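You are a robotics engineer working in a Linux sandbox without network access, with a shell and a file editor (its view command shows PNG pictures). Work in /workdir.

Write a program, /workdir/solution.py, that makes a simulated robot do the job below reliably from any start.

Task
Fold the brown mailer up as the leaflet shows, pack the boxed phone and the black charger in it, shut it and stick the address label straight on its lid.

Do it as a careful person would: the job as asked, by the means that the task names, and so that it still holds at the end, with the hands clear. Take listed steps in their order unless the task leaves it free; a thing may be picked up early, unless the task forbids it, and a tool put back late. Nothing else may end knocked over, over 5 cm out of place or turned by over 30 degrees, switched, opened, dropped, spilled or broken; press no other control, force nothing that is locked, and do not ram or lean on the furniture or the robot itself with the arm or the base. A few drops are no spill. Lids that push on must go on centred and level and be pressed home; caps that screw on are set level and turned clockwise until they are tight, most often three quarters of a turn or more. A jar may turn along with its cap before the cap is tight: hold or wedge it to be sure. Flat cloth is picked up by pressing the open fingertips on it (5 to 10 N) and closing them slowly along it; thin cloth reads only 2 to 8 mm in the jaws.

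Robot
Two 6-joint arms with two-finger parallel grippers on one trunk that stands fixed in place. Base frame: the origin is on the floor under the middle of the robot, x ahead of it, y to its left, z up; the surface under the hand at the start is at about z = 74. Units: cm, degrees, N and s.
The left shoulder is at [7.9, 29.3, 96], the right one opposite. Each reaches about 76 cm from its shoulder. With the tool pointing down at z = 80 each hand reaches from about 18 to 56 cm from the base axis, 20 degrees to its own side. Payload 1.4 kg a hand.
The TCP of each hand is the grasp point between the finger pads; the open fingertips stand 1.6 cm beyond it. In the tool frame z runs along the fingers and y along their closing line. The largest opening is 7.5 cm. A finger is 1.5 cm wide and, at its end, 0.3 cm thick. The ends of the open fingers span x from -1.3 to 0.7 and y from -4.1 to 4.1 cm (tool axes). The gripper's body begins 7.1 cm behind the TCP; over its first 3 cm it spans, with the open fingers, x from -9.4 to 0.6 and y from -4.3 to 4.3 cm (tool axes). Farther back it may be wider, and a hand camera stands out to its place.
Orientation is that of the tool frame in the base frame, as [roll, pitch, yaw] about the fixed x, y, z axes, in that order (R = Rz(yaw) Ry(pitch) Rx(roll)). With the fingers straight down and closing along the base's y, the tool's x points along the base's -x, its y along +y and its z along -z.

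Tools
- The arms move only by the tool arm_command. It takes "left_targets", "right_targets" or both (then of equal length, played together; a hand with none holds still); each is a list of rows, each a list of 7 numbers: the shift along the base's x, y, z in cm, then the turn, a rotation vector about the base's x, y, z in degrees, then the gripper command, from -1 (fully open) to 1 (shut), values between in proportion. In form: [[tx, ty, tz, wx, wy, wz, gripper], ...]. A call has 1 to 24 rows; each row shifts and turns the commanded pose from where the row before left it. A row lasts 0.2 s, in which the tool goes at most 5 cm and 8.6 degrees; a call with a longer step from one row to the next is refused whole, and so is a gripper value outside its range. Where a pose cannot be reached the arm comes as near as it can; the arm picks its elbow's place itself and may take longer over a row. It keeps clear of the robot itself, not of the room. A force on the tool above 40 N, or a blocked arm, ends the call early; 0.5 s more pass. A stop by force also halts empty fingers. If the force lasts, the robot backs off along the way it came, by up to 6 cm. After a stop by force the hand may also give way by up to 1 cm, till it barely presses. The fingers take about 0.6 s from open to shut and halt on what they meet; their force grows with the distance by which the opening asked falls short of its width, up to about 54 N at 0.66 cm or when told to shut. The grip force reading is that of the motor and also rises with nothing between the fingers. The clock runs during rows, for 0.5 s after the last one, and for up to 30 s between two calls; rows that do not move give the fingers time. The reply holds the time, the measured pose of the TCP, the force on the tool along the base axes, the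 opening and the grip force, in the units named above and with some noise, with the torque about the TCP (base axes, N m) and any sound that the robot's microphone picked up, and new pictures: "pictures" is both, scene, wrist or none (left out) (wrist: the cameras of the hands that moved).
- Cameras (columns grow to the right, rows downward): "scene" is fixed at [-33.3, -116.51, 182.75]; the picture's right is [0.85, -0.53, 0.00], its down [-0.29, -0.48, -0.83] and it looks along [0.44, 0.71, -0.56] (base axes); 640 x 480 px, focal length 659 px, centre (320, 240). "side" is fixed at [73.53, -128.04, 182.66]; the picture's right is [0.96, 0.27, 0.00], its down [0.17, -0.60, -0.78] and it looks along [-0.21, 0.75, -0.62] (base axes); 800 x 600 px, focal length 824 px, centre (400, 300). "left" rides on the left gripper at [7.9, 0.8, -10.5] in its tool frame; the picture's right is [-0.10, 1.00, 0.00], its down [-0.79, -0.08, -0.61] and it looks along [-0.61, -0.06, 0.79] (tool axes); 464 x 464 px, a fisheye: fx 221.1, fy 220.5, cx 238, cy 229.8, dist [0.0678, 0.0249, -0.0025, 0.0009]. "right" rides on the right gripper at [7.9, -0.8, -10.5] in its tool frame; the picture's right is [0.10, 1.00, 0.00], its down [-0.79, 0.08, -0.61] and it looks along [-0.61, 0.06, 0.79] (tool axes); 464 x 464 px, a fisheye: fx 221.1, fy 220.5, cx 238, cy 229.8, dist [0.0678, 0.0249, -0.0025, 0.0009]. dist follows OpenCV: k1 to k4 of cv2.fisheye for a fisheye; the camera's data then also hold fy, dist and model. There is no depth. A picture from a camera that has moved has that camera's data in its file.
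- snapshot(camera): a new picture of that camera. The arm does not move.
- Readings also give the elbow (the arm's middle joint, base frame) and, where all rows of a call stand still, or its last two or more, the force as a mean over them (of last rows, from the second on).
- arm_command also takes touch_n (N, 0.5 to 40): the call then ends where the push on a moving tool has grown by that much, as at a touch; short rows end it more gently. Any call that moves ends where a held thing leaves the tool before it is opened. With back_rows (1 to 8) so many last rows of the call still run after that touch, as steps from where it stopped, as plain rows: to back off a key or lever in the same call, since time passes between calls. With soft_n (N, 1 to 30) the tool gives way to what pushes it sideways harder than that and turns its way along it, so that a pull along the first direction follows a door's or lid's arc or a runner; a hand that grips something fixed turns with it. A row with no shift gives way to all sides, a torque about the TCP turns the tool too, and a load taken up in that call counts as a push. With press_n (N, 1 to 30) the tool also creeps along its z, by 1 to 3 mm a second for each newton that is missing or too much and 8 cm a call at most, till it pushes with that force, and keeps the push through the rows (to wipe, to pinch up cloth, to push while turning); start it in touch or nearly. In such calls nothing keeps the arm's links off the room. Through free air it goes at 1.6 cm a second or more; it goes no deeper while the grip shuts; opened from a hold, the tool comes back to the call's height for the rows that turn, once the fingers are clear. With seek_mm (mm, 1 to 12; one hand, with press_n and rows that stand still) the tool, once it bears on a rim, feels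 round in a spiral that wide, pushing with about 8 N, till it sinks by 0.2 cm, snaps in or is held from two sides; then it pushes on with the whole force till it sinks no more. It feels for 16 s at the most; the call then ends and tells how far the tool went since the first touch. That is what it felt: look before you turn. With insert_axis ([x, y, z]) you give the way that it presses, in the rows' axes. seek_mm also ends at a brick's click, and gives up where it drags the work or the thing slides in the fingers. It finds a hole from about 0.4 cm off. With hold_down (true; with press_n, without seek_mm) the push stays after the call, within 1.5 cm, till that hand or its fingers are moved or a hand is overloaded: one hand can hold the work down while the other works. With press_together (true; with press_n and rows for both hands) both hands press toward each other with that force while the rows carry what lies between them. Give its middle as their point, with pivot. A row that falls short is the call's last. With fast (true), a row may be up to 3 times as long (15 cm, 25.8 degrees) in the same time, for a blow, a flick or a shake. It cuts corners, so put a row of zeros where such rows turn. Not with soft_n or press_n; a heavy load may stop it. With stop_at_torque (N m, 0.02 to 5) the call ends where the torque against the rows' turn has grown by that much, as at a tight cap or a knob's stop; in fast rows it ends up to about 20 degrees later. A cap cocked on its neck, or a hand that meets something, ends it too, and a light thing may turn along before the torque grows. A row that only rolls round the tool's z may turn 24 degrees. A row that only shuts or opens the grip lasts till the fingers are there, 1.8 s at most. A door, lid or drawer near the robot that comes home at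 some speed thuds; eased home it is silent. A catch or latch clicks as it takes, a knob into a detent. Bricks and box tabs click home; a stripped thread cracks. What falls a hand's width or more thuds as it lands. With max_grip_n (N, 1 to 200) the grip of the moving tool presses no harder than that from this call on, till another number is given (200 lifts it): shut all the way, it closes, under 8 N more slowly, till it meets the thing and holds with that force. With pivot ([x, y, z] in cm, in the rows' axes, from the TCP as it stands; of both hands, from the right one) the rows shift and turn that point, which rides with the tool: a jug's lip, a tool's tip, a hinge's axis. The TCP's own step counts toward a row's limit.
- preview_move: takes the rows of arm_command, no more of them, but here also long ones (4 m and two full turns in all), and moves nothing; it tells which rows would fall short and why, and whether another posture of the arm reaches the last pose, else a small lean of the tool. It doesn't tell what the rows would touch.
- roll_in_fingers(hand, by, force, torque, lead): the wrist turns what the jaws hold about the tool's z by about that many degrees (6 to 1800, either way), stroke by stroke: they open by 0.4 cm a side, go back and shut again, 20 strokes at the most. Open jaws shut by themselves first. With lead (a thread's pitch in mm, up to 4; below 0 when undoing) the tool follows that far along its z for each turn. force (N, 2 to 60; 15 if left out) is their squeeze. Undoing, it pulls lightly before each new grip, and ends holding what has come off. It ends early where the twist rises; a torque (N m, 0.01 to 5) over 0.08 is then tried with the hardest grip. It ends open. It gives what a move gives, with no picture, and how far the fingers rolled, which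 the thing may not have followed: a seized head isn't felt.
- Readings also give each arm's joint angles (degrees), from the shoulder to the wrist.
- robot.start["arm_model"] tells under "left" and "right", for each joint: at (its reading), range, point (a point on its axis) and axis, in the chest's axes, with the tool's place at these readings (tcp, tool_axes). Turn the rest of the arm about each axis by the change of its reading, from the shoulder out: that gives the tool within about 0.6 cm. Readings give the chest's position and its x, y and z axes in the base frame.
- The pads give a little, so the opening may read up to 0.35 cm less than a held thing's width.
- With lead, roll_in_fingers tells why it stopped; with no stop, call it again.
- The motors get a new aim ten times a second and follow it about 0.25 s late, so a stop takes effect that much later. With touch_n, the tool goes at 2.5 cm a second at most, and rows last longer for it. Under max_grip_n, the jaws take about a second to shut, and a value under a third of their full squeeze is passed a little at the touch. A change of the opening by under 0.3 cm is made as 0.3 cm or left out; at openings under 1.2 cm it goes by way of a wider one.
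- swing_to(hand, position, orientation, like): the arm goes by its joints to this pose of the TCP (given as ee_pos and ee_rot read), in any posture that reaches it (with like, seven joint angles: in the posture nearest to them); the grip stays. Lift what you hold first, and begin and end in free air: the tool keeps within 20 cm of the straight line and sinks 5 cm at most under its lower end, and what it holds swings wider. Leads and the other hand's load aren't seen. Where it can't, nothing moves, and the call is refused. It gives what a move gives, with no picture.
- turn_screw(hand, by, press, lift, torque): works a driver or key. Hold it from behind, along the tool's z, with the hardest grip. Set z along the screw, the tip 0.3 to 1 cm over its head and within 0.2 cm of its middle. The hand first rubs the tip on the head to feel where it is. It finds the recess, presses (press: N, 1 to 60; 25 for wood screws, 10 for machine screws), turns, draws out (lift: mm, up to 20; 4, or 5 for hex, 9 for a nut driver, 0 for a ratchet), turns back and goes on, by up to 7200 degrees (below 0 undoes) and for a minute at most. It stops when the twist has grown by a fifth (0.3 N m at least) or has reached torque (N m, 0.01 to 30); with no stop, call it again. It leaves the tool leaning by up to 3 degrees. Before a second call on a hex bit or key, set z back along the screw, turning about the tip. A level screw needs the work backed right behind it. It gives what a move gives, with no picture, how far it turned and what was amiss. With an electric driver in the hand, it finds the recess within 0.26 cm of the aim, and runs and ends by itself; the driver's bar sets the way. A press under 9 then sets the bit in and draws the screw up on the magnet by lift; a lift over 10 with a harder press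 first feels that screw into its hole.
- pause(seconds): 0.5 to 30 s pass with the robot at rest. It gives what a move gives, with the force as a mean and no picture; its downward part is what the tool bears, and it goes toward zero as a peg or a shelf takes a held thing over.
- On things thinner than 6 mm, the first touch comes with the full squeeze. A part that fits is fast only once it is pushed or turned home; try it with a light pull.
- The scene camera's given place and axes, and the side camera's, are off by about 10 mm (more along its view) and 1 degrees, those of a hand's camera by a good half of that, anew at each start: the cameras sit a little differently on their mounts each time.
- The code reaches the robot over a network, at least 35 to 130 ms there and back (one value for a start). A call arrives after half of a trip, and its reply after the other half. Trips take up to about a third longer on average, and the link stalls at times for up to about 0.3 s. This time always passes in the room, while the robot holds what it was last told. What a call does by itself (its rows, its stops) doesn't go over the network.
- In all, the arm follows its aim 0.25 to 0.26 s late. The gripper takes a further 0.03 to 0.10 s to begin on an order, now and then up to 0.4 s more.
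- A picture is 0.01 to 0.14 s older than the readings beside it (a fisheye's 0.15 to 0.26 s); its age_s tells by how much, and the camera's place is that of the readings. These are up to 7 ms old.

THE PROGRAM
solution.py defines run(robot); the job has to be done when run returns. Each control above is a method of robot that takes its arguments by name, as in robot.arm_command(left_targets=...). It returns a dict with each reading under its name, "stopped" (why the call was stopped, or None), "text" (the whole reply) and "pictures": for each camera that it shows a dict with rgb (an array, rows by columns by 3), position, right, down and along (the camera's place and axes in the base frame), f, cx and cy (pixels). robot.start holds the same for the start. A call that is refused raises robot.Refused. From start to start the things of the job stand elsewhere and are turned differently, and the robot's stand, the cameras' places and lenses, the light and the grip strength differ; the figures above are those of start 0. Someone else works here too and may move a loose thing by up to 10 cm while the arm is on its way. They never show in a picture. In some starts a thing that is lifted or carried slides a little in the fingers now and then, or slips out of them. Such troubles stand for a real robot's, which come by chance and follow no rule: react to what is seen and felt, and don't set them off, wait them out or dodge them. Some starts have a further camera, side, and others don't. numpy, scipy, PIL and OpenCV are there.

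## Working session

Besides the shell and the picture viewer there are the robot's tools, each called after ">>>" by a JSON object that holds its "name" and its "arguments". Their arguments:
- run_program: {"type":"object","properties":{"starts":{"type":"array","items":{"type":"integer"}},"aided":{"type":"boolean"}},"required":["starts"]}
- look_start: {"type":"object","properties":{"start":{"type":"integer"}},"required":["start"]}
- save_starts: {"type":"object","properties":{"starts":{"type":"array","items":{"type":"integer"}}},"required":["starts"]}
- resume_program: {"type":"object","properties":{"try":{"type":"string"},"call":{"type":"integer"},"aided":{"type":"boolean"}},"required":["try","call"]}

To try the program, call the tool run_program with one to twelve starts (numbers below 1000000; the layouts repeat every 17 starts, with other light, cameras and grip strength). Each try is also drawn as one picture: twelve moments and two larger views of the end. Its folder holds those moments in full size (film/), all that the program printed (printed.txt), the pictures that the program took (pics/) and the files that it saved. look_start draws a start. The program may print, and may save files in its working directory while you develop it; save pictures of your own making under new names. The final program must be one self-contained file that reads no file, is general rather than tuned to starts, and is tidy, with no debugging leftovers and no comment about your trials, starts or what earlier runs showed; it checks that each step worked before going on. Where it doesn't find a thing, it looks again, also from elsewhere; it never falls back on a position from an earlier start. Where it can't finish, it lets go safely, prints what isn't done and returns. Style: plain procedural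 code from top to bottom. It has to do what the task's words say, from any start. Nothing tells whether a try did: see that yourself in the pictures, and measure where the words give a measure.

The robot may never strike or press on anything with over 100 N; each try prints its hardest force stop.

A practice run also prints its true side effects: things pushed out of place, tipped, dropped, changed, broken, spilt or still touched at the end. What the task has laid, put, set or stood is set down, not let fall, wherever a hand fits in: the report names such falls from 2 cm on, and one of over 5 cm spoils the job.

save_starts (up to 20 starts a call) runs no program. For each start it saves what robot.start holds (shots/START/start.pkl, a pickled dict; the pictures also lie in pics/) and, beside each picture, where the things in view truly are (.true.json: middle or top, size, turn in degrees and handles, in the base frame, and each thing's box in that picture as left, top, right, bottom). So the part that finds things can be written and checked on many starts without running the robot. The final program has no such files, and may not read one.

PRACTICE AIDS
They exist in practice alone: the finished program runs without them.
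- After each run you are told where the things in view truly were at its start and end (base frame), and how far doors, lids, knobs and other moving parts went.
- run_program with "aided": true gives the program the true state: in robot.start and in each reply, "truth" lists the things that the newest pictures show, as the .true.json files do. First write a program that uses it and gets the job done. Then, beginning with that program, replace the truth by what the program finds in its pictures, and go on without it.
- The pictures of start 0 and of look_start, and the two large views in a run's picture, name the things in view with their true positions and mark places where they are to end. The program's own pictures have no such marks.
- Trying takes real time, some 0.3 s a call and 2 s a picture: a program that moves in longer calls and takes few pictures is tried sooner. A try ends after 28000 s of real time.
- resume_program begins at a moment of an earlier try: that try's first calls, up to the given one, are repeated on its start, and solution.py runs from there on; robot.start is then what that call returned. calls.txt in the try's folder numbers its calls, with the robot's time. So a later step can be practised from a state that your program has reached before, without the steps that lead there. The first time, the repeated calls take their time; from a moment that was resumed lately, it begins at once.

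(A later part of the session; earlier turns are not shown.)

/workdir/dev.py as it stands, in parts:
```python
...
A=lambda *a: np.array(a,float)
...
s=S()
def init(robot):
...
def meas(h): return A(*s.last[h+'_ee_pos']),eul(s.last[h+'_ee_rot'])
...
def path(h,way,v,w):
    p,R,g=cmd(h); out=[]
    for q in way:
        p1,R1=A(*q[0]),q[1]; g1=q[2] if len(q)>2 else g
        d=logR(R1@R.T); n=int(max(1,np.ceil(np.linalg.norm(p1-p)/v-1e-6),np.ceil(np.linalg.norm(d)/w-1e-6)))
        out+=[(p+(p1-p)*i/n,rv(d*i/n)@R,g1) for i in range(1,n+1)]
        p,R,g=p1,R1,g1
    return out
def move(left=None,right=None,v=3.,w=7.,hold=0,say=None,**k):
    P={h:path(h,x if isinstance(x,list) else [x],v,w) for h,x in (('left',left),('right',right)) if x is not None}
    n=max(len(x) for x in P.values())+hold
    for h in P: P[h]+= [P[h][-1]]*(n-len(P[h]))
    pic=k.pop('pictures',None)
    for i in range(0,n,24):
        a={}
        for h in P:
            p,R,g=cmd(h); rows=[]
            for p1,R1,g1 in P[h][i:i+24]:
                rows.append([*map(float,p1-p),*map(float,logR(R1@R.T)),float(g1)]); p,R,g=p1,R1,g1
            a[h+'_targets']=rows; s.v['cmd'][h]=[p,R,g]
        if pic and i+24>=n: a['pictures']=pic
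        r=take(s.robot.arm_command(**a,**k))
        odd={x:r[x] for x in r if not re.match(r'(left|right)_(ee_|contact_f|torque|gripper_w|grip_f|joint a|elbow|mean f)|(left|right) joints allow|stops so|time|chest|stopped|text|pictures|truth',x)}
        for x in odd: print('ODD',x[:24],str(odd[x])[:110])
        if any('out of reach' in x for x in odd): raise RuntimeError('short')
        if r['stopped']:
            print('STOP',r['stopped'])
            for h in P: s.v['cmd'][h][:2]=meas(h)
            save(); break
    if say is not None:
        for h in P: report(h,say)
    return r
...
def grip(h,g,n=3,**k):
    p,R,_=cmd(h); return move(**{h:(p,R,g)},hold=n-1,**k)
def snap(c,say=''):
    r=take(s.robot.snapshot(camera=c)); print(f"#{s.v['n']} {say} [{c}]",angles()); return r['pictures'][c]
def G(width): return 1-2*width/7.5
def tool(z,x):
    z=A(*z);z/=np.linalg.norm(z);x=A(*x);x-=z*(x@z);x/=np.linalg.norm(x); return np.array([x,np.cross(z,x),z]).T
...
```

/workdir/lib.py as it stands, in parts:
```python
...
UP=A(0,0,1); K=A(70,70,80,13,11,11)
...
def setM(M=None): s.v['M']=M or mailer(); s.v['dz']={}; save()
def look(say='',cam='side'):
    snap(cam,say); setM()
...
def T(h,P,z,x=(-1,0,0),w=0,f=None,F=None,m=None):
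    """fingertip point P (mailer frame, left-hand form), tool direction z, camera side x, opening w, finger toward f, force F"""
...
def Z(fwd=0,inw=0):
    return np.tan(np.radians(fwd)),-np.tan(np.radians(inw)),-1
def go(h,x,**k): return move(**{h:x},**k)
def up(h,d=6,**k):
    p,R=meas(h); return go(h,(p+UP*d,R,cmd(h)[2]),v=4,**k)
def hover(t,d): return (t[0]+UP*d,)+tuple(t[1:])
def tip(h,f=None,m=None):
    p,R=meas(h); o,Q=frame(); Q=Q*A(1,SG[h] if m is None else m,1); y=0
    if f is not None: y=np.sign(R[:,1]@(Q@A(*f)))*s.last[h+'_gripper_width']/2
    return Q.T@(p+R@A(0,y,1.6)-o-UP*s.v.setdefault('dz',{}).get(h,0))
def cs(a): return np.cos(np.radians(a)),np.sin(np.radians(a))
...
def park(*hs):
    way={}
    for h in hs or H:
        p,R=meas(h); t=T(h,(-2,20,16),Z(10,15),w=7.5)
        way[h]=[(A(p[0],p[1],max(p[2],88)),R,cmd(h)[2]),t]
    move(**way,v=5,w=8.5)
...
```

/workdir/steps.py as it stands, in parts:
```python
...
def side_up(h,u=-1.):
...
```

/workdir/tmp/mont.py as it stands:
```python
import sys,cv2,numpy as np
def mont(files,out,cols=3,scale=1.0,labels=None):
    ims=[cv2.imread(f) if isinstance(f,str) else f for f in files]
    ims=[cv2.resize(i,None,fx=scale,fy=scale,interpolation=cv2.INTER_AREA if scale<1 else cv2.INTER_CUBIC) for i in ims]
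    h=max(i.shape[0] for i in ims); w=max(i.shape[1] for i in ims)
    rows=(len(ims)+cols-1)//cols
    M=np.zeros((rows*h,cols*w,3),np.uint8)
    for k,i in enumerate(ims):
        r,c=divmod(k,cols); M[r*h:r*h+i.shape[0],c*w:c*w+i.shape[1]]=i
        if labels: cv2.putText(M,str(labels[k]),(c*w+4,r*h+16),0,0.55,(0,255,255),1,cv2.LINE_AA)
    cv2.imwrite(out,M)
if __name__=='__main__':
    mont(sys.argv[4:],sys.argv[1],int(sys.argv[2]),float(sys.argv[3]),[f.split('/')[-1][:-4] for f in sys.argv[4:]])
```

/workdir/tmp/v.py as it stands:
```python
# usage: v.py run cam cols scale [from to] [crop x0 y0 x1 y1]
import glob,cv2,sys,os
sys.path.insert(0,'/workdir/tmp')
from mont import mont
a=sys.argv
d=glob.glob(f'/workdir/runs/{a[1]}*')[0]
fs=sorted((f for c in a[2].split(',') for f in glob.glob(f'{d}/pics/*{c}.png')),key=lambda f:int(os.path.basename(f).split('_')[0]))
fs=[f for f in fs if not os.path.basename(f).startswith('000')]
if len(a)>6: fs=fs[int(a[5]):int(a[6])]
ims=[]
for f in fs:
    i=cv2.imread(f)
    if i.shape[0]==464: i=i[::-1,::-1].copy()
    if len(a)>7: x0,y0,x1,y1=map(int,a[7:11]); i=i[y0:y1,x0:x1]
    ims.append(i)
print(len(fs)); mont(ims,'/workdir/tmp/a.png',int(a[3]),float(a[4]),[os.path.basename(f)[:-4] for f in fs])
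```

>>> {"name": "resume_program", "arguments": {"try": "048_start0", "call": 189, "aided": true}}

```text
start 0: the program ran to its end; ended at 260 s after 15 calls; force stops 0; side effects: parcel right back ear is still touched; picture: runs/049_start0/film.png
truly, at the start (base frame, cm): brown mailer middle [36.8, 4.6, 74.1], turned -67.0 degrees; boxed phone middle [41.8, -31.6, 74.8], turned -22.0 degrees; brown mailer inside top [37.1, 4.8, 74.3], turned -67.0 degrees; black charger middle [25.6, -16.5, 75.0], turned -101.0 degrees; address label middle [35.1, 44.9, 81.5], turned -98.0 degrees; brown mailer left outer wall middle [31.7, 16.7, 74.1], turned to -0.0 degrees (shut 90.0, open 0.0); brown mailer right front ear middle [33.5, -9.6, 74.1], turned to -0.0 degrees (shut 90.0, open 0.0); brown mailer left back ear middle [40.0, 18.9, 74.1], turned to 0.0 degrees (shut 90.0, open 0.0); brown mailer left wall top middle [30.3, 20.0, 74.1], turned to 0.0 degrees (shut 90.0, open 0.0); brown mailer left inner wall middle [29.0, 23.3, 74.1], turned to 0.0 degrees (shut 90.0, open 0.0); brown mailer left front ear middle [24.3, 12.3, 74.1], turned to -0.0 degrees (shut 90.0, open 0.0); brown mailer back wall middle [44.8, 8.0, 74.1], turned to -0.0 degrees (shut 90.0, open 0.0); brown mailer right outer wall middle [41.8, -7.4, 74.1], turned to -0.0 degrees (shut 90.0, open 0.0); brown mailer right wall top middle [43.2, -10.8, 74.1], turned to 0.0 degrees (shut 90.0, open 0.0); brown mailer left lid wing middle [48.3, 21.5, 74.1], turned to 0.0 degrees (shut 90.0, open 0.0); brown mailer right inner wall middle [44.6, -14.0, 74.1], turned to 0.0 degrees (shut 90.0, open 0.0)
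truly, at the end (base frame, cm): brown mailer middle [37.6, 2.9, 74.2], turned -82.0 degrees; boxed phone middle [41.8, -31.6, 74.8], turned -22.0 degrees; brown mailer inside top [38.0, 3.0, 74.4], turned -82.0 degrees; black charger middle [25.6, -16.5, 75.0], turned -101.0 degrees; address label middle [35.1, 44.9, 81.5], turned -98.0 degrees; brown mailer right back ear middle [42.1, -6.2, 77.4], turned to 88.5 degrees (shut 90.0, open 0.0); brown mailer right front ear middle [35.6, -6.8, 77.5], turned to 94.1 degrees (shut 90.0, open 0.0); brown mailer left inner wall middle [36.2, 13.6, 81.1], turned to 64.3 degrees (shut 90.0, open 0.0); brown mailer right outer wall middle [39.4, -10.1, 74.2], turned to 0.8 degrees (shut 90.0, open 0.0); brown mailer left front ear middle [33.1, 11.7, 77.6], turned to 93.6 degrees (shut 90.0, open 0.0); brown mailer right lid wing middle [45.2, -7.3, 85.9], turned to 0.0 degrees (shut 90.0, open 0.0); brown mailer right wall top middle [39.8, -13.6, 74.2], turned to 0.3 degrees (shut 90.0, open 0.0); brown mailer left wall top middle [35.8, 16.6, 79.7], turned to 45.3 degrees (shut 90.0, open 0.0); brown mailer left lid wing middle [42.3, 14.7, 86.0], turned to 0.1 degrees (shut 90.0, open 0.0); brown mailer left back ear middle [39.5, 12.7, 77.5], turned to 91.3 degrees (shut 90.0, open 0.0); brown mailer left outer wall middle [36.0, 14.7, 76.8], turned to 51.2 degrees (shut 90.0, open 0.0)
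truly, parts that move: brown mailer left outer wall turns from 90 (shut) to 0 (open) degrees: -0 at the start, -0 to 89.9 on the way, 51.2 at the end; brown mailer right front ear turns from 90 (shut) to 0 (open) degrees: -0 at the start, -0 to 94.2 on the way, 94.1 at the end; brown mailer left back ear turns from 90 (shut) to 0 (open) degrees: 0 at the start, 0 to 99.2 on the way, 91.3 at the end; brown mailer left wall top turns from 90 (shut) to 0 (open) degrees: 0 at the start, 0 to 70.9 on the way, 45.3 at the end; brown mailer left inner wall turns from 90 (shut) to 0 (open) degrees: 0 at the start, 0 to 109.3 on the way, 64.3 at the end; brown mailer left front ear turns from 90 (shut) to 0 (open) degrees: -0 at the start, -0 to 106.2 on the way, 93.6 at the end; brown mailer back wall turns from 90 (shut) to 0 (open) degrees: -0 at the start, -0 to 86.3 on the way, 86.3 at the end; brown mailer right outer wall turns from 90 (shut) to 0 (open) degrees: -0 at the start, -0 to 1.4 on the way, 0.8 at the end
resumed 244.2 244.1
#189  [left] M=(37.6, 2.9, 74.3, -82.0, 1) lbe=89 lfe=88 liw=64 llw=0 low=51 lwt=48 rbe=89 rfe=94 rlw=0 row=1 rwt=0
#190 2 l lag [ 0.63 -0.34  0.71] [-0. -1.  0.] F [-0.  1.  2.] w 0.0 
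[-0.83  9.24  7.24]
#191  [side] M=(37.6, 2.9, 74.2, -82.0, 0) lbe=89 lfe=91 liw=67 llw=0 low=51 lwt=51 rbe=89 rfe=94 rlw=0 row=1 rwt=0
#192 6 l lag [ 1.53 -0.92  1.45] [-2. -4.  0.] F [ 0. -0.  6.] w 0.0 
[-0.84  9.17  7.02]
#193  [side] M=(37.6, 2.9, 74.1, -82.0, 0) lbe=89 lfe=94 liw=67 llw=0 low=52 lwt=51 rbe=88 rfe=94 rlw=0 row=1 rwt=0
#194 12 l lag [ 2.9  -1.96  2.73] [-4. -7.  0.] F [-1. -0. 12.] w 0.0 
[-0.88  8.86  6.87]
#195  [side] M=(37.6, 2.9, 74.1, -82.0, 0) lbe=93 lfe=103 liw=69 llw=0 low=56 lwt=49 rbe=88 rfe=94 rlw=0 row=1 rwt=0
#196 20 l lag [ 4.62 -3.03  4.34] [ -6. -10.   0.] F [-2.  1. 25.] w 0.0 
[-1.    8.83  6.56]
#197  [side] M=(37.6, 2.9, 74.1, -82.0, 0) lbe=99 lfe=106 liw=78 llw=0 low=58 lwt=41 rbe=88 rfe=94 rlw=0 row=1 rwt=0
#201  [left] M=(37.6, 2.9, 74.2, -82.0, 0) lbe=91 lfe=94 liw=64 llw=0 low=51 lwt=45 rbe=88 rfe=94 rlw=0 row=1 rwt=0
```

```bash
cd /workdir; python tmp/v.py 049 left 2 1.5 -2 99
```

```text
2
```

View /workdir/tmp/a.png

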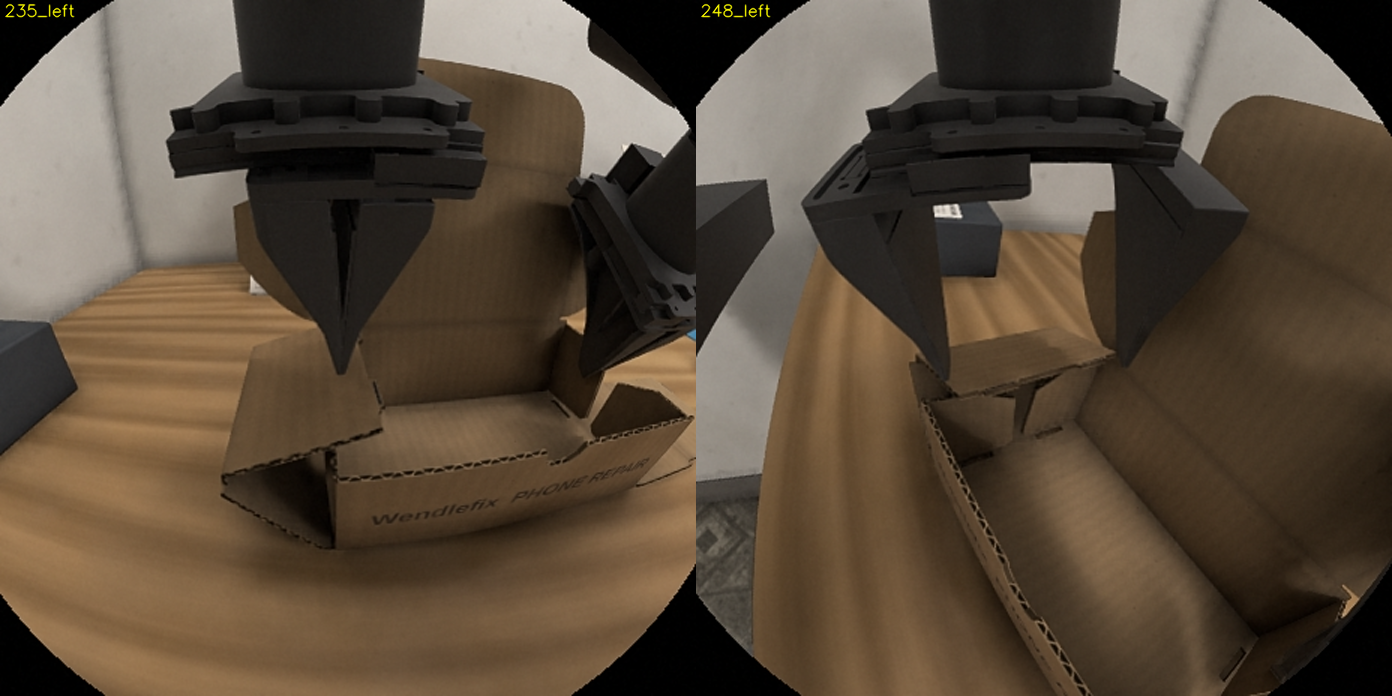

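```bash
cd /workdir
cat > solution.py <<'E'
import sys; sys.path.insert(0,'/workdir')
from steps import *
def run(robot):
    init(robot); h='left'; setM(); P=tip(h); print(P)
    t=lambda F=None:T(h,P,Z(22,0),F=F)
    grip(h,1,n=4,max_grip_n=10)
    for N in (6,12,18,24):
        go(h,t((0,0,-N)),v=1,hold=1,say=str(N)); print(tip(h)); snap('side')
    go(h,t(),v=1); grip(h,G(4),n=4,max_grip_n=200); snap('side'); up(h,9); snap('side')
E
python dry.py 047 179 2>&1 | head
```

```text
run 8 {'left body': (3, -0.0)}
run 9 {'left body': (0, 0.4)}
dry ok
```

>>> {"name": "resume_program", "arguments": {"try": "047_start0", "call": 179, "aided": true}}

```text
start 0: the program ran to its end; ended at 249 s after 14 calls; force stops 0; side effects: parcel right back ear is still touched; picture: runs/050_start0/film.png
truly, at the start (base frame, cm): brown mailer middle [36.8, 4.6, 74.1], turned -67.0 degrees; boxed phone middle [41.8, -31.6, 74.8], turned -22.0 degrees; brown mailer inside top [37.1, 4.8, 74.3], turned -67.0 degrees; black charger middle [25.6, -16.5, 75.0], turned -101.0 degrees; address label middle [35.1, 44.9, 81.5], turned -98.0 degrees; brown mailer left outer wall middle [31.7, 16.7, 74.1], turned to -0.0 degrees (shut 90.0, open 0.0); brown mailer right front ear middle [33.5, -9.6, 74.1], turned to -0.0 degrees (shut 90.0, open 0.0); brown mailer left back ear middle [40.0, 18.9, 74.1], turned to 0.0 degrees (shut 90.0, open 0.0); brown mailer left wall top middle [30.3, 20.0, 74.1], turned to 0.0 degrees (shut 90.0, open 0.0); brown mailer left inner wall middle [29.0, 23.3, 74.1], turned to 0.0 degrees (shut 90.0, open 0.0); brown mailer left front ear middle [24.3, 12.3, 74.1], turned to -0.0 degrees (shut 90.0, open 0.0); brown mailer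 back wall middle [44.8, 8.0, 74.1], turned to -0.0 degrees (shut 90.0, open 0.0); brown mailer right outer wall middle [41.8, -7.4, 74.1], turned to -0.0 degrees (shut 90.0, open 0.0); brown mailer right wall top middle [43.2, -10.8, 74.1], turned to 0.0 degrees (shut 90.0, open 0.0); brown mailer left lid wing middle [48.3, 21.5, 74.1], turned to 0.0 degrees (shut 90.0, open 0.0); brown mailer right inner wall middle [44.6, -14.0, 74.1], turned to 0.0 degrees (shut 90.0, open 0.0)
truly, at the end (base frame, cm): brown mailer middle [37.4, 2.7, 74.4], turned -81.0 degrees; boxed phone middle [41.8, -31.6, 74.8], turned -22.0 degrees; brown mailer inside top [37.8, 2.8, 74.5], turned -81.0 degrees; black charger middle [25.6, -16.5, 75.0], turned -101.0 degrees; address label middle [35.1, 44.9, 81.5], turned -98.0 degrees; brown mailer right back ear middle [42.1, -6.2, 77.4], turned to 90.6 degrees (shut 90.0, open 0.0); brown mailer left wall top middle [36.0, 12.0, 81.1], turned to 81.5 degrees (shut 90.0, open 0.0); brown mailer right front ear middle [35.8, -7.0, 77.4], turned to 94.1 degrees (shut 90.0, open 0.0); brown mailer right outer wall middle [39.5, -10.2, 74.2], turned to 1.3 degrees (shut 90.0, open 0.0); brown mailer left inner wall middle [36.0, 11.7, 77.9], turned to 97.8 degrees (shut 90.0, open 0.0); brown mailer left front ear middle [32.9, 11.6, 77.7], turned to 89.5 degrees (shut 90.0, open 0.0); brown mailer left outer wall middle [35.9, 12.4, 77.8], turned to 89.6 degrees (shut 90.0, open 0.0); brown mailer right lid wing middle [45.3, -7.5, 85.8], turned to 0.0 degrees (shut 90.0, open 0.0); brown mailer left lid wing middle [41.8, 14.5, 86.3], turned to 0.1 degrees (shut 90.0, open 0.0); brown mailer right wall top middle [40.1, -13.7, 74.2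], turned to 0.3 degrees (shut 90.0, open 0.0); brown mailer left back ear middle [39.1, 12.6, 77.8], turned to 89.5 degrees (shut 90.0, open 0.0)
truly, parts that move: brown mailer left outer wall turns from 90 (shut) to 0 (open) degrees: -0 at the start, -0 to 90.2 on the way, 89.6 at the end; brown mailer right front ear turns from 90 (shut) to 0 (open) degrees: -0 at the start, -0 to 94.2 on the way, 94.1 at the end; brown mailer left back ear turns from 90 (shut) to 0 (open) degrees: 0 at the start, 0 to 89.8 on the way, 89.5 at the end; brown mailer left wall top turns from 90 (shut) to 0 (open) degrees: 0 at the start, 0 to 82.3 on the way, 81.5 at the end; brown mailer left inner wall turns from 90 (shut) to 0 (open) degrees: 0 at the start, 0 to 109.3 on the way, 97.8 at the end; brown mailer left front ear turns from 90 (shut) to 0 (open) degrees: -0 at the start, -0 to 89.8 on the way, 89.5 at the end; brown mailer back wall turns from 90 (shut) to 0 (open) degrees: -0 at the start, -0 to -0 on the way, -0 at the end; brown mailer right outer wall turns from 90 (shut) to 0 (open) degrees: -0 at the start, -0 to 1.4 on the way, 1.3 at the end
resumed 236.3 236.2
[-1.11  9.71  1.69]
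#179 6 l lag [ 1.4  -0.79  1.26] [-1. -3.  0.] F [-2.  2.  6.] w 0.91 
[-1.15  9.75  1.66]
#180  [side] M=(37.6, 2.4, 74.1, -82.0, 0) fw=84 lbe=90 lfe=90 liw=109 low=90 lwt=71 rbe=90 rfe=94 rlw=0 row=0 rwt=0
#181 12 l lag [ 2.79 -1.62  2.5 ] [-3. -6.  0.] F [-2.  1. 15.] w 0.91 
[-1.22  9.76  1.6 ]
#182  [side] M=(37.6, 2.4, 74.1, -82.0, 0) fw=84 lbe=90 lfe=90 liw=108 low=90 lwt=72 rbe=90 rfe=94 rlw=0 row=0 rwt=0
ODD heard click, click
#183 18 l lag [ 4.17 -2.41  2.82] [-4. -9.  1.] F [-1. -0. 16.] w 0.91 
[-1.31  9.79  0.63]
#184  [side] M=(37.6, 2.4, 74.1, -82.0, 0) fw=87 lbe=90 lfe=90 liw=98 low=90 lwt=82 rbe=90 rfe=94 rlw=0 row=0 rwt=0
#185 24 l lag [ 5.48 -3.17  3.66] [ -5. -11.   1.] F [-2.  0. 24.] w 0.91 
[-1.45  9.87  0.16]
#186  [side] M=(37.6, 2.4, 74.1, -82.0, 0) fw=88 lbe=90 lfe=90 liw=98 low=90 lwt=82 rbe=90 rfe=94 rlw=0 row=0 rwt=0
#189  [side] M=(37.4, 2.7, 74.4, -81.0, 1) fw=88 lbe=90 lfe=90 liw=98 low=90 lwt=82 rbe=91 rfe=94 rlw=0 row=1 rwt=0
#191  [side] M=(37.4, 2.7, 74.4, -81.0, 1) lbe=90 lfe=90 liw=98 llw=0 low=90 lwt=82 rbe=91 rfe=94 rlw=0 row=1 rwt=0
```

```bash
cd /workdir
sed -i "s/|truth',x)}/|truth|heard',x)}/; s/        for x in odd: print('ODD'/        if r.get('heard'): print('HEARD',r['heard'])\n        for x in odd: print('ODD'/" dev.py
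cat >> steps.py <<'E'
def side_roll(h,u=-1.5):
    def B(psi,lam,w,F=3.,r=4.3,c0=(9.5,6.65)):
        c,n=cs(psi); return T(h,(u,c0[0]+r*c+.45*n,c0[1]+r*n-.45*c),Z(22/cs(lam)[0]**.8,lam),w=w,f=I,F=A(0,-n,c)*F)
    go(h,[hover(B(50,45,2,0,c0=(17.5,4.5)),6),B(50,45,2,0,c0=(17.5,4.5))],v=4,w=8,hold=1)
    go(h,[B(70,48,4,1,c0=(14.5,5.3)),B(85,52,6,1,c0=(12,6.3)),B(100,55,7,2),B(120,55,7),B(135,52,7),B(150,46,6.7),B(165,40,6.4),B(180,32,6)],v=1.2,hold=1); snap('side','180'); print(tip(h,I))
    go(h,[B(195,24,5.6,2),B(210,16,5,1),B(225,10,4.2,1),B(240,5,3.4,0)],v=1,hold=1); snap('side','240'); print(tip(h,I))
    P=lambda z,w,v,F=None:T(h,(u,v,z),Z(22,0),w=w,F=F)
    go(h,P(1.1,3.2,8.7),v=.5,hold=1); go(h,[P(1.1,2.2,9.1),P(1.1,0,9.5)],v=.5,hold=4,say='pinch'); snap('side'); print(tip(h))
    P0=tip(h); grip(h,1,n=4,max_grip_n=10)
    for N in (8,16,20,24):
        r=go(h,T(h,P0,Z(22,0),F=(0,0,-N)),v=1,hold=1,say=str(N))
        if r.get('heard'): break
    go(h,T(h,tip(h),Z(22,0)),v=1); snap('side','home')
def wall_hold(h):
    P=lambda w,F=None:T(h,(-1.5,9.53,3.6),Z(22,0),w=w,F=F)
    go(h,[hover(P(4),7),P(4)],hold=1,max_grip_n=200); go(h,P(0),hold=4); go(h,P(0,(0,0,-4)),hold=1,v=1)
def let_go(h):
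    grip(h,G(4),n=3,max_grip_n=200); p,R=meas(h); go(h,(p-R[:,2]*7+UP*2,R,G(4)))
E
cat > solution.py <<'E'
import sys; sys.path.insert(0,'/workdir')
from steps import *
def run(robot):
    init(robot); setM()
    wall_hold('left'); let_go('right'); look('free'); park('right')
    side_up('right'); side_roll('right'); let_go('right'); let_go('left'); park(); look('end')
E
python dry.py 050 191 2>&1 | head
```

```text
side_roll 215 {'right body': (2, 0.1), 'right low': (2, 0.2)}
let_go 220 {'right body': (2, 0.1), 'right low': (2, 0.2)}
let_go 220 {'right body': (2, -1.9)}
dry ok
```

>>> {"name": "resume_program", "arguments": {"try": "050_start0", "call": 191, "aided": true}}

```text
start 0: the program ran to its end; ended at 297 s after 37 calls; force stops 0; side effects: none; picture: runs/051_start0/film.png
truly, at the start (base frame, cm): brown mailer middle [36.8, 4.6, 74.1], turned -67.0 degrees; boxed phone middle [41.8, -31.6, 74.8], turned -22.0 degrees; brown mailer inside top [37.1, 4.8, 74.3], turned -67.0 degrees; black charger middle [25.6, -16.5, 75.0], turned -101.0 degrees; address label middle [35.1, 44.9, 81.5], turned -98.0 degrees; brown mailer left outer wall middle [31.7, 16.7, 74.1], turned to -0.0 degrees (shut 90.0, open 0.0); brown mailer right front ear middle [33.5, -9.6, 74.1], turned to -0.0 degrees (shut 90.0, open 0.0); brown mailer left back ear middle [40.0, 18.9, 74.1], turned to 0.0 degrees (shut 90.0, open 0.0); brown mailer left wall top middle [30.3, 20.0, 74.1], turned to 0.0 degrees (shut 90.0, open 0.0); brown mailer left inner wall middle [29.0, 23.3, 74.1], turned to 0.0 degrees (shut 90.0, open 0.0); brown mailer left front ear middle [24.3, 12.3, 74.1], turned to -0.0 degrees (shut 90.0, open 0.0); brown mailer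 back wall middle [44.8, 8.0, 74.1], turned to -0.0 degrees (shut 90.0, open 0.0); brown mailer right outer wall middle [41.8, -7.4, 74.1], turned to -0.0 degrees (shut 90.0, open 0.0); brown mailer right wall top middle [43.2, -10.8, 74.1], turned to 0.0 degrees (shut 90.0, open 0.0); brown mailer left lid wing middle [48.3, 21.5, 74.1], turned to 0.0 degrees (shut 90.0, open 0.0); brown mailer right inner wall middle [44.6, -14.0, 74.1], turned to 0.0 degrees (shut 90.0, open 0.0)
truly, at the end (base frame, cm): brown mailer middle [37.4, 2.8, 74.1], turned -81.0 degrees; boxed phone middle [41.8, -31.6, 74.8], turned -22.0 degrees; brown mailer inside top [37.8, 2.8, 74.3], turned -81.0 degrees; black charger middle [25.6, -16.5, 75.0], turned -101.0 degrees; address label middle [35.1, 44.9, 81.5], turned -98.0 degrees; brown mailer left lid wing middle [41.2, 14.6, 85.9], turned to 0.1 degrees (shut 90.0, open 0.0); brown mailer right lid wing middle [44.7, -7.3, 85.9], turned to 0.0 degrees (shut 90.0, open 0.0); brown mailer left wall top middle [35.9, 12.2, 80.7], turned to 82.3 degrees (shut 90.0, open 0.0); brown mailer right wall top middle [38.9, -6.6, 80.7], turned to 80.9 degrees (shut 90.0, open 0.0); brown mailer left outer wall middle [35.8, 12.5, 77.4], turned to 89.6 degrees (shut 90.0, open 0.0); brown mailer left front ear middle [32.9, 11.7, 77.3], turned to 89.5 degrees (shut 90.0, open 0.0); brown mailer right outer wall middle [39.0, -7.0, 77.4], turned to 89.6 degrees (shut 90.0, open 0.0); brown mailer left inner wall middle [36.0, 11.8, 77.5], turned to 97.0 degrees (shut 90.0, open 0.0); brown mailer right front ear middle [35.9, -7.1, 77.3], turned to 89.5 degrees (shut 90.0, open 0.0); brown mailer right inner wall middle [38.9, -6.3, 77.6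], turned to 98.4 degrees (shut 90.0, open 0.0); brown mailer right back ear middle [41.9, -6.1, 77.3], turned to 89.5 degrees (shut 90.0, open 0.0)
truly, parts that move: brown mailer left outer wall turns from 90 (shut) to 0 (open) degrees: -0 at the start, -0 to 90.2 on the way, 89.6 at the end; brown mailer right front ear turns from 90 (shut) to 0 (open) degrees: -0 at the start, -0 to 94.2 on the way, 89.5 at the end; brown mailer left back ear turns from 90 (shut) to 0 (open) degrees: 0 at the start, 0 to 89.8 on the way, 89.5 at the end; brown mailer left wall top turns from 90 (shut) to 0 (open) degrees: 0 at the start, 0 to 83.4 on the way, 82.3 at the end; brown mailer left inner wall turns from 90 (shut) to 0 (open) degrees: 0 at the start, 0 to 109.3 on the way, 97 at the end; brown mailer left front ear turns from 90 (shut) to 0 (open) degrees: -0 at the start, -0 to 89.8 on the way, 89.5 at the end; brown mailer back wall turns from 90 (shut) to 0 (open) degrees: -0 at the start, -0 to 86.7 on the way, 86.7 at the end; brown mailer right outer wall turns from 90 (shut) to 0 (open) degrees: -0 at the start, -0 to 89.9 on the way, 89.6 at the end
resumed 247.6 247.5
#194 free [side] M=(37.4, 2.6, 74.2, -81.0, 0) bw=87 fw=88 lbe=90 lfe=90 liw=97 llw=0 low=90 lwt=83 rbe=90 rfe=94 rlw=0
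#197 rolled [side] M=(37.4, 2.7, 75.1, -81.0, 5) bw=87 fw=88 l=0 lbe=90 lfe=90 liw=97 llw=0 low=90 lwt=83 riw=0 rlw=0
#200 under [side] M=(37.4, 2.6, 75.1, -81.0, 5) fw=88 lbe=90 lfe=90 liw=97 llw=0 low=90 lwt=83 rfe=94 riw=0 row=1 rwt=0
#202 40 [side] M=(37.3, 2.6, 74.2, -81.0, 0) fw=88 lbe=90 lfe=90 liw=97 llw=0 low=90 lwt=83 riw=10 rlw=0 row=28 rwt=11
#204 110 [side] M=(37.3, 2.7, 74.2, -81.0, 0) fw=88 l=0 lbe=90 lfe=90 liw=97 llw=0 low=90 lwt=83 riw=13 rlw=0 rwt=22
#206 rest [side] M=(37.3, 2.7, 74.2, -81.0, 0) bw=87 fw=88 l=0 lbe=90 lfe=90 liw=97 llw=0 low=90 lwt=83 riw=1 rlw=0
#209 180 [side] M=(37.3, 2.7, 74.1, -81.0, 0) fw=88 lbe=90 lfe=90 liw=97 low=90 lwt=83 rbe=90 rfe=94 riw=12 row=90 rwt=82
[-1.94  5.46  6.43]
#211 240 [side] M=(37.4, 2.7, 74.1, -81.0, 0) fw=88 lbe=90 lfe=90 liw=97 low=90 lwt=83 rbe=90 rfe=91 riw=41 row=89 rwt=98
[-1.29  6.45  4.06]
#213 pinch r lag [0.55 0.34 0.84] [ 1. -1.  0.] F [-0.  2.  4.] w 0.86 
#214  [side] M=(37.4, 2.8, 74.2, -81.0, 0) fw=88 lbe=90 lfe=90 liw=97 low=90 lwt=83 rbe=90 rfe=90 riw=109 row=90 rwt=71
[-0.88  9.24  1.95]
#216 8 r lag [1.97 1.42 2.18] [ 3. -5.  0.] F [-1.  0.  8.] w 0.91 
HEARD click, click
#217 16 r lag [3.92 2.83 3.88] [ 6. -8.  0.] F [-0.  2. 16.] w 0.94 
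#219 home [side] M=(37.4, 2.8, 74.1, -81.0, 0) lbe=90 lfe=90 liw=97 llw=0 low=90 lwt=83 rbe=90 rfe=90 riw=100 row=90 rwt=81
#225 end [side] M=(37.4, 2.8, 74.1, -81.0, 0) lbe=90 lfe=90 liw=97 llw=0 low=90 lwt=82 rfe=90 riw=98 rlw=0 row=90 rwt=81
```

```bash
cd /workdir
python tmp/v.py 051 side 1 1.5 -1 99
```

```text
1
```

View /workdir/tmp/a.png

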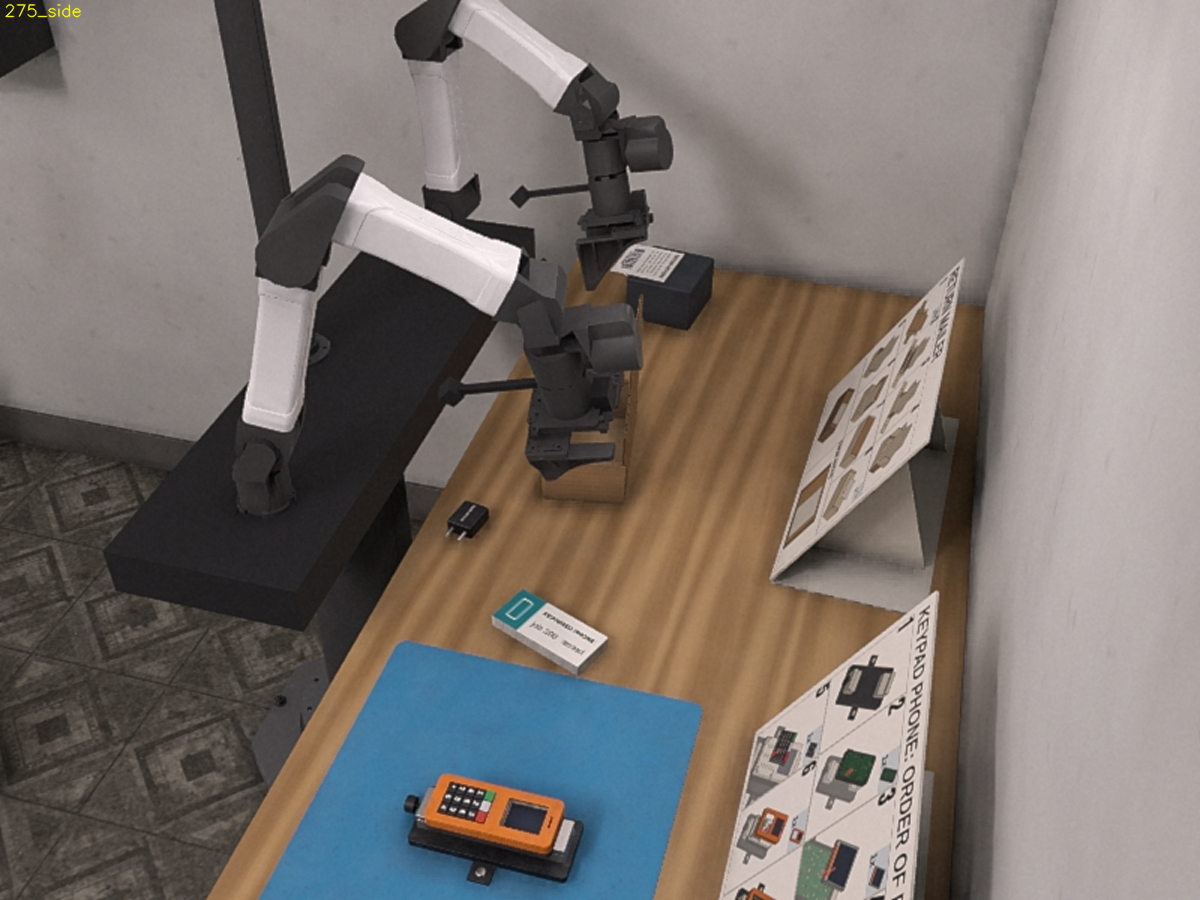

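```bash
cd /workdir
cat >> steps.py <<'E'
def pack(h,name,wid,hh,z0,lam=12,fw=6,v=0):
    t=s.v['truth'][name]; c=A(*t['centre']); yaw=(t['yaw']+60)%180-60; print(t)
    R=Rz(yaw)@tool(Z(lam,0),(-1,0,0)); P=A(c[0],c[1],74.35); p=P-R[:,2]*1.6
    go(h,[(p+UP*9,R,-1)],v=5,w=8); go(h,(p,R,-1),hold=1); go(h,(p,R,1),hold=4,max_grip_n=25,say='grip'); go(h,(p+UP*13,R,1),v=3)
    E=lambda z,w=0:T(h,(-.3,v,z),Z(fw,lam),x=O,w=w)
    go(h,[hover(E(z0+.4),12)],v=5,w=8,hold=1); snap(h); go(h,E(z0+.4),v=1.5,hold=1,say='in'); snap(h); print(tip(h))
    go(h,E(z0+.4,wid+.8),hold=3,max_grip_n=200); go(h,hover(E(z0+.4,wid+.8),12),v=2); look('packed'); print(s.v['truth'][name])
E
cat > solution.py <<'E'
import sys; sys.path.insert(0,'/workdir')
from steps import *
def run(robot):
    init(robot); setM()
    pack('right','boxed phone',5.8,1.7,.3); pack('right','black charger',3.8,2.1,2.0); park(); look()
E
python dry.py 051 225 2>&1 | head; python - <<'E'
import json,glob
for n in range(17):
    tr={x['name']:x for p in glob.glob(f'/workdir/shots/{n}/pics/*.true.json') for v in json.load(open(p)).values() if isinstance(v,list) for x in v}
    print(n,[(k[:7],[round(a) for a in tr[k]['centre'][:2]],tr[k]['yaw'],tr[k]['size']) for k in ('boxed phone','black charger','address label') if k in tr])
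E
```

```text
dry ok
0 [('boxed p', [42, -32], -22.0, [13.2, 5.8, 1.7]), ('black c', [26, -16], -101.0, [6.6, 3.8, 2.1]), ('address', [35, 45], -98.0, [9.6, 9.2, 0.0])]
1 [('boxed p', [71, -26], -13.0, [13.2, 5.8, 1.7]), ('black c', [51, -29], -120.0, [6.6, 3.8, 2.1]), ('address', [58, 30], -52.0, [9.6, 9.2, 0.0])]
2 [('boxed p', [43, -32], 93.0, [13.2, 5.8, 1.7]), ('black c', [25, -31], 38.0, [6.6, 3.8, 2.1]), ('address', [40, 27], -55.0, [9.6, 9.2, 0.0])]
3 [('boxed p', [34, -42], -68.0, [13.2, 5.8, 1.7]), ('black c', [34, -28], 81.0, [6.6, 3.8, 2.1]), ('address', [50, 33], -66.0, [9.6, 9.2, 0.0])]
4 [('boxed p', [54, -17], 173.0, [13.2, 5.8, 1.7]), ('black c', [34, -19], 178.0, [6.6, 3.8, 2.1]), ('address', [46, 38], -73.0, [9.6, 9.2, 0.0])]
5 [('boxed p', [52, -22], -48.0, [13.2, 5.8, 1.7]), ('black c', [30, -30], -158.0, [6.6, 3.8, 2.1]), ('address', [37, 39], -80.0, [9.6, 9.2, 0.0])]
6 [('boxed p', [51, -33], -70.0, [13.2, 5.8, 1.7]), ('black c', [34, -37], -143.0, [6.6, 3.8, 2.1]), ('address', [44, 31], -76.0, [9.6, 9.2, 0.0])]
7 [('boxed p', [53, -14], 10.0, [13.2, 5.8, 1.7]), ('black c', [28, -22], 24.0, [6.6, 3.8, 2.1]), ('address', [35, 44], -55.0, [9.6, 9.2, 0.0])]
8 [('boxed p', [49, -31], 134.0, [13.2, 5.8, 1.7]), ('black c', [36, -34], -5.0, [6.6, 3.8, 2.1]), ('address', [57, 34], -124.0, [9.6, 9.2, 0.0])]
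9 [('boxed p', [53, -25], 119.0, [13.2, 5.8, 1.7]), ('black c', [34, -32], 63.0, [6.6, 3.8, 2.1]), ('address', [48, 38], -119.0, [9.6, 9.2, 0.0])]
10 [('boxed p', [59, -32], -114.0, [13.2, 5.8, 1.7]), ('black c', [47, -37], 20.0, [6.6, 3.8, 2.1]), ('address', [32, 34], -59.0, [9.6, 9.2, 0.0])]
11 [('boxed p', [68, -14], -147.0, [13.2, 5.8, 1.7]), ('black c', [53, -20], -20.0, [6.6, 3.8, 2.1]), ('address', [57, 44], -72.0, [9.6, 9.2, 0.0])]
12 [('boxed p', [37, -20], 160.0, [13.2, 5.8, 1.7]), ('black c', [22, -24], 88.0, [6.6, 3.8, 2.1]), ('address', [40, 47], -98.0, [9.6, 9.2, 0.0])]
13 [('boxed p', [49, -35], -171.0, [13.2, 5.8, 1.7]), ('black c', [31, -38], 99.0, [6.6, 3.8, 2.1]), ('address', [50, 30], -76.0, [9.6, 9.2, 0.0])]
14 [('boxed p', [60, -8], -133.0, [13.2, 5.8, 1.7]), ('black c', [44, -17], -5.0, [6.6, 3.8, 2.1]), ('address', [36, 49], -97.0, [9.6, 9.2, 0.0])]
15 [('boxed p', [39, -33], 105.0, [13.2, 5.8, 1.7]), ('black c', [48, -11], 57.0, [6.6, 3.8, 2.1]), ('address', [44, 27], -80.0, [9.6, 9.2, 0.0])]
16 [('boxed p', [48, -34], 123.0, [13.2, 5.8, 1.7]), ('black c', [36, -31], 94.0, [6.6, 3.8, 2.1]), ('address', [36, 36], -96.0, [9.6, 9.2, 0.0])]
```

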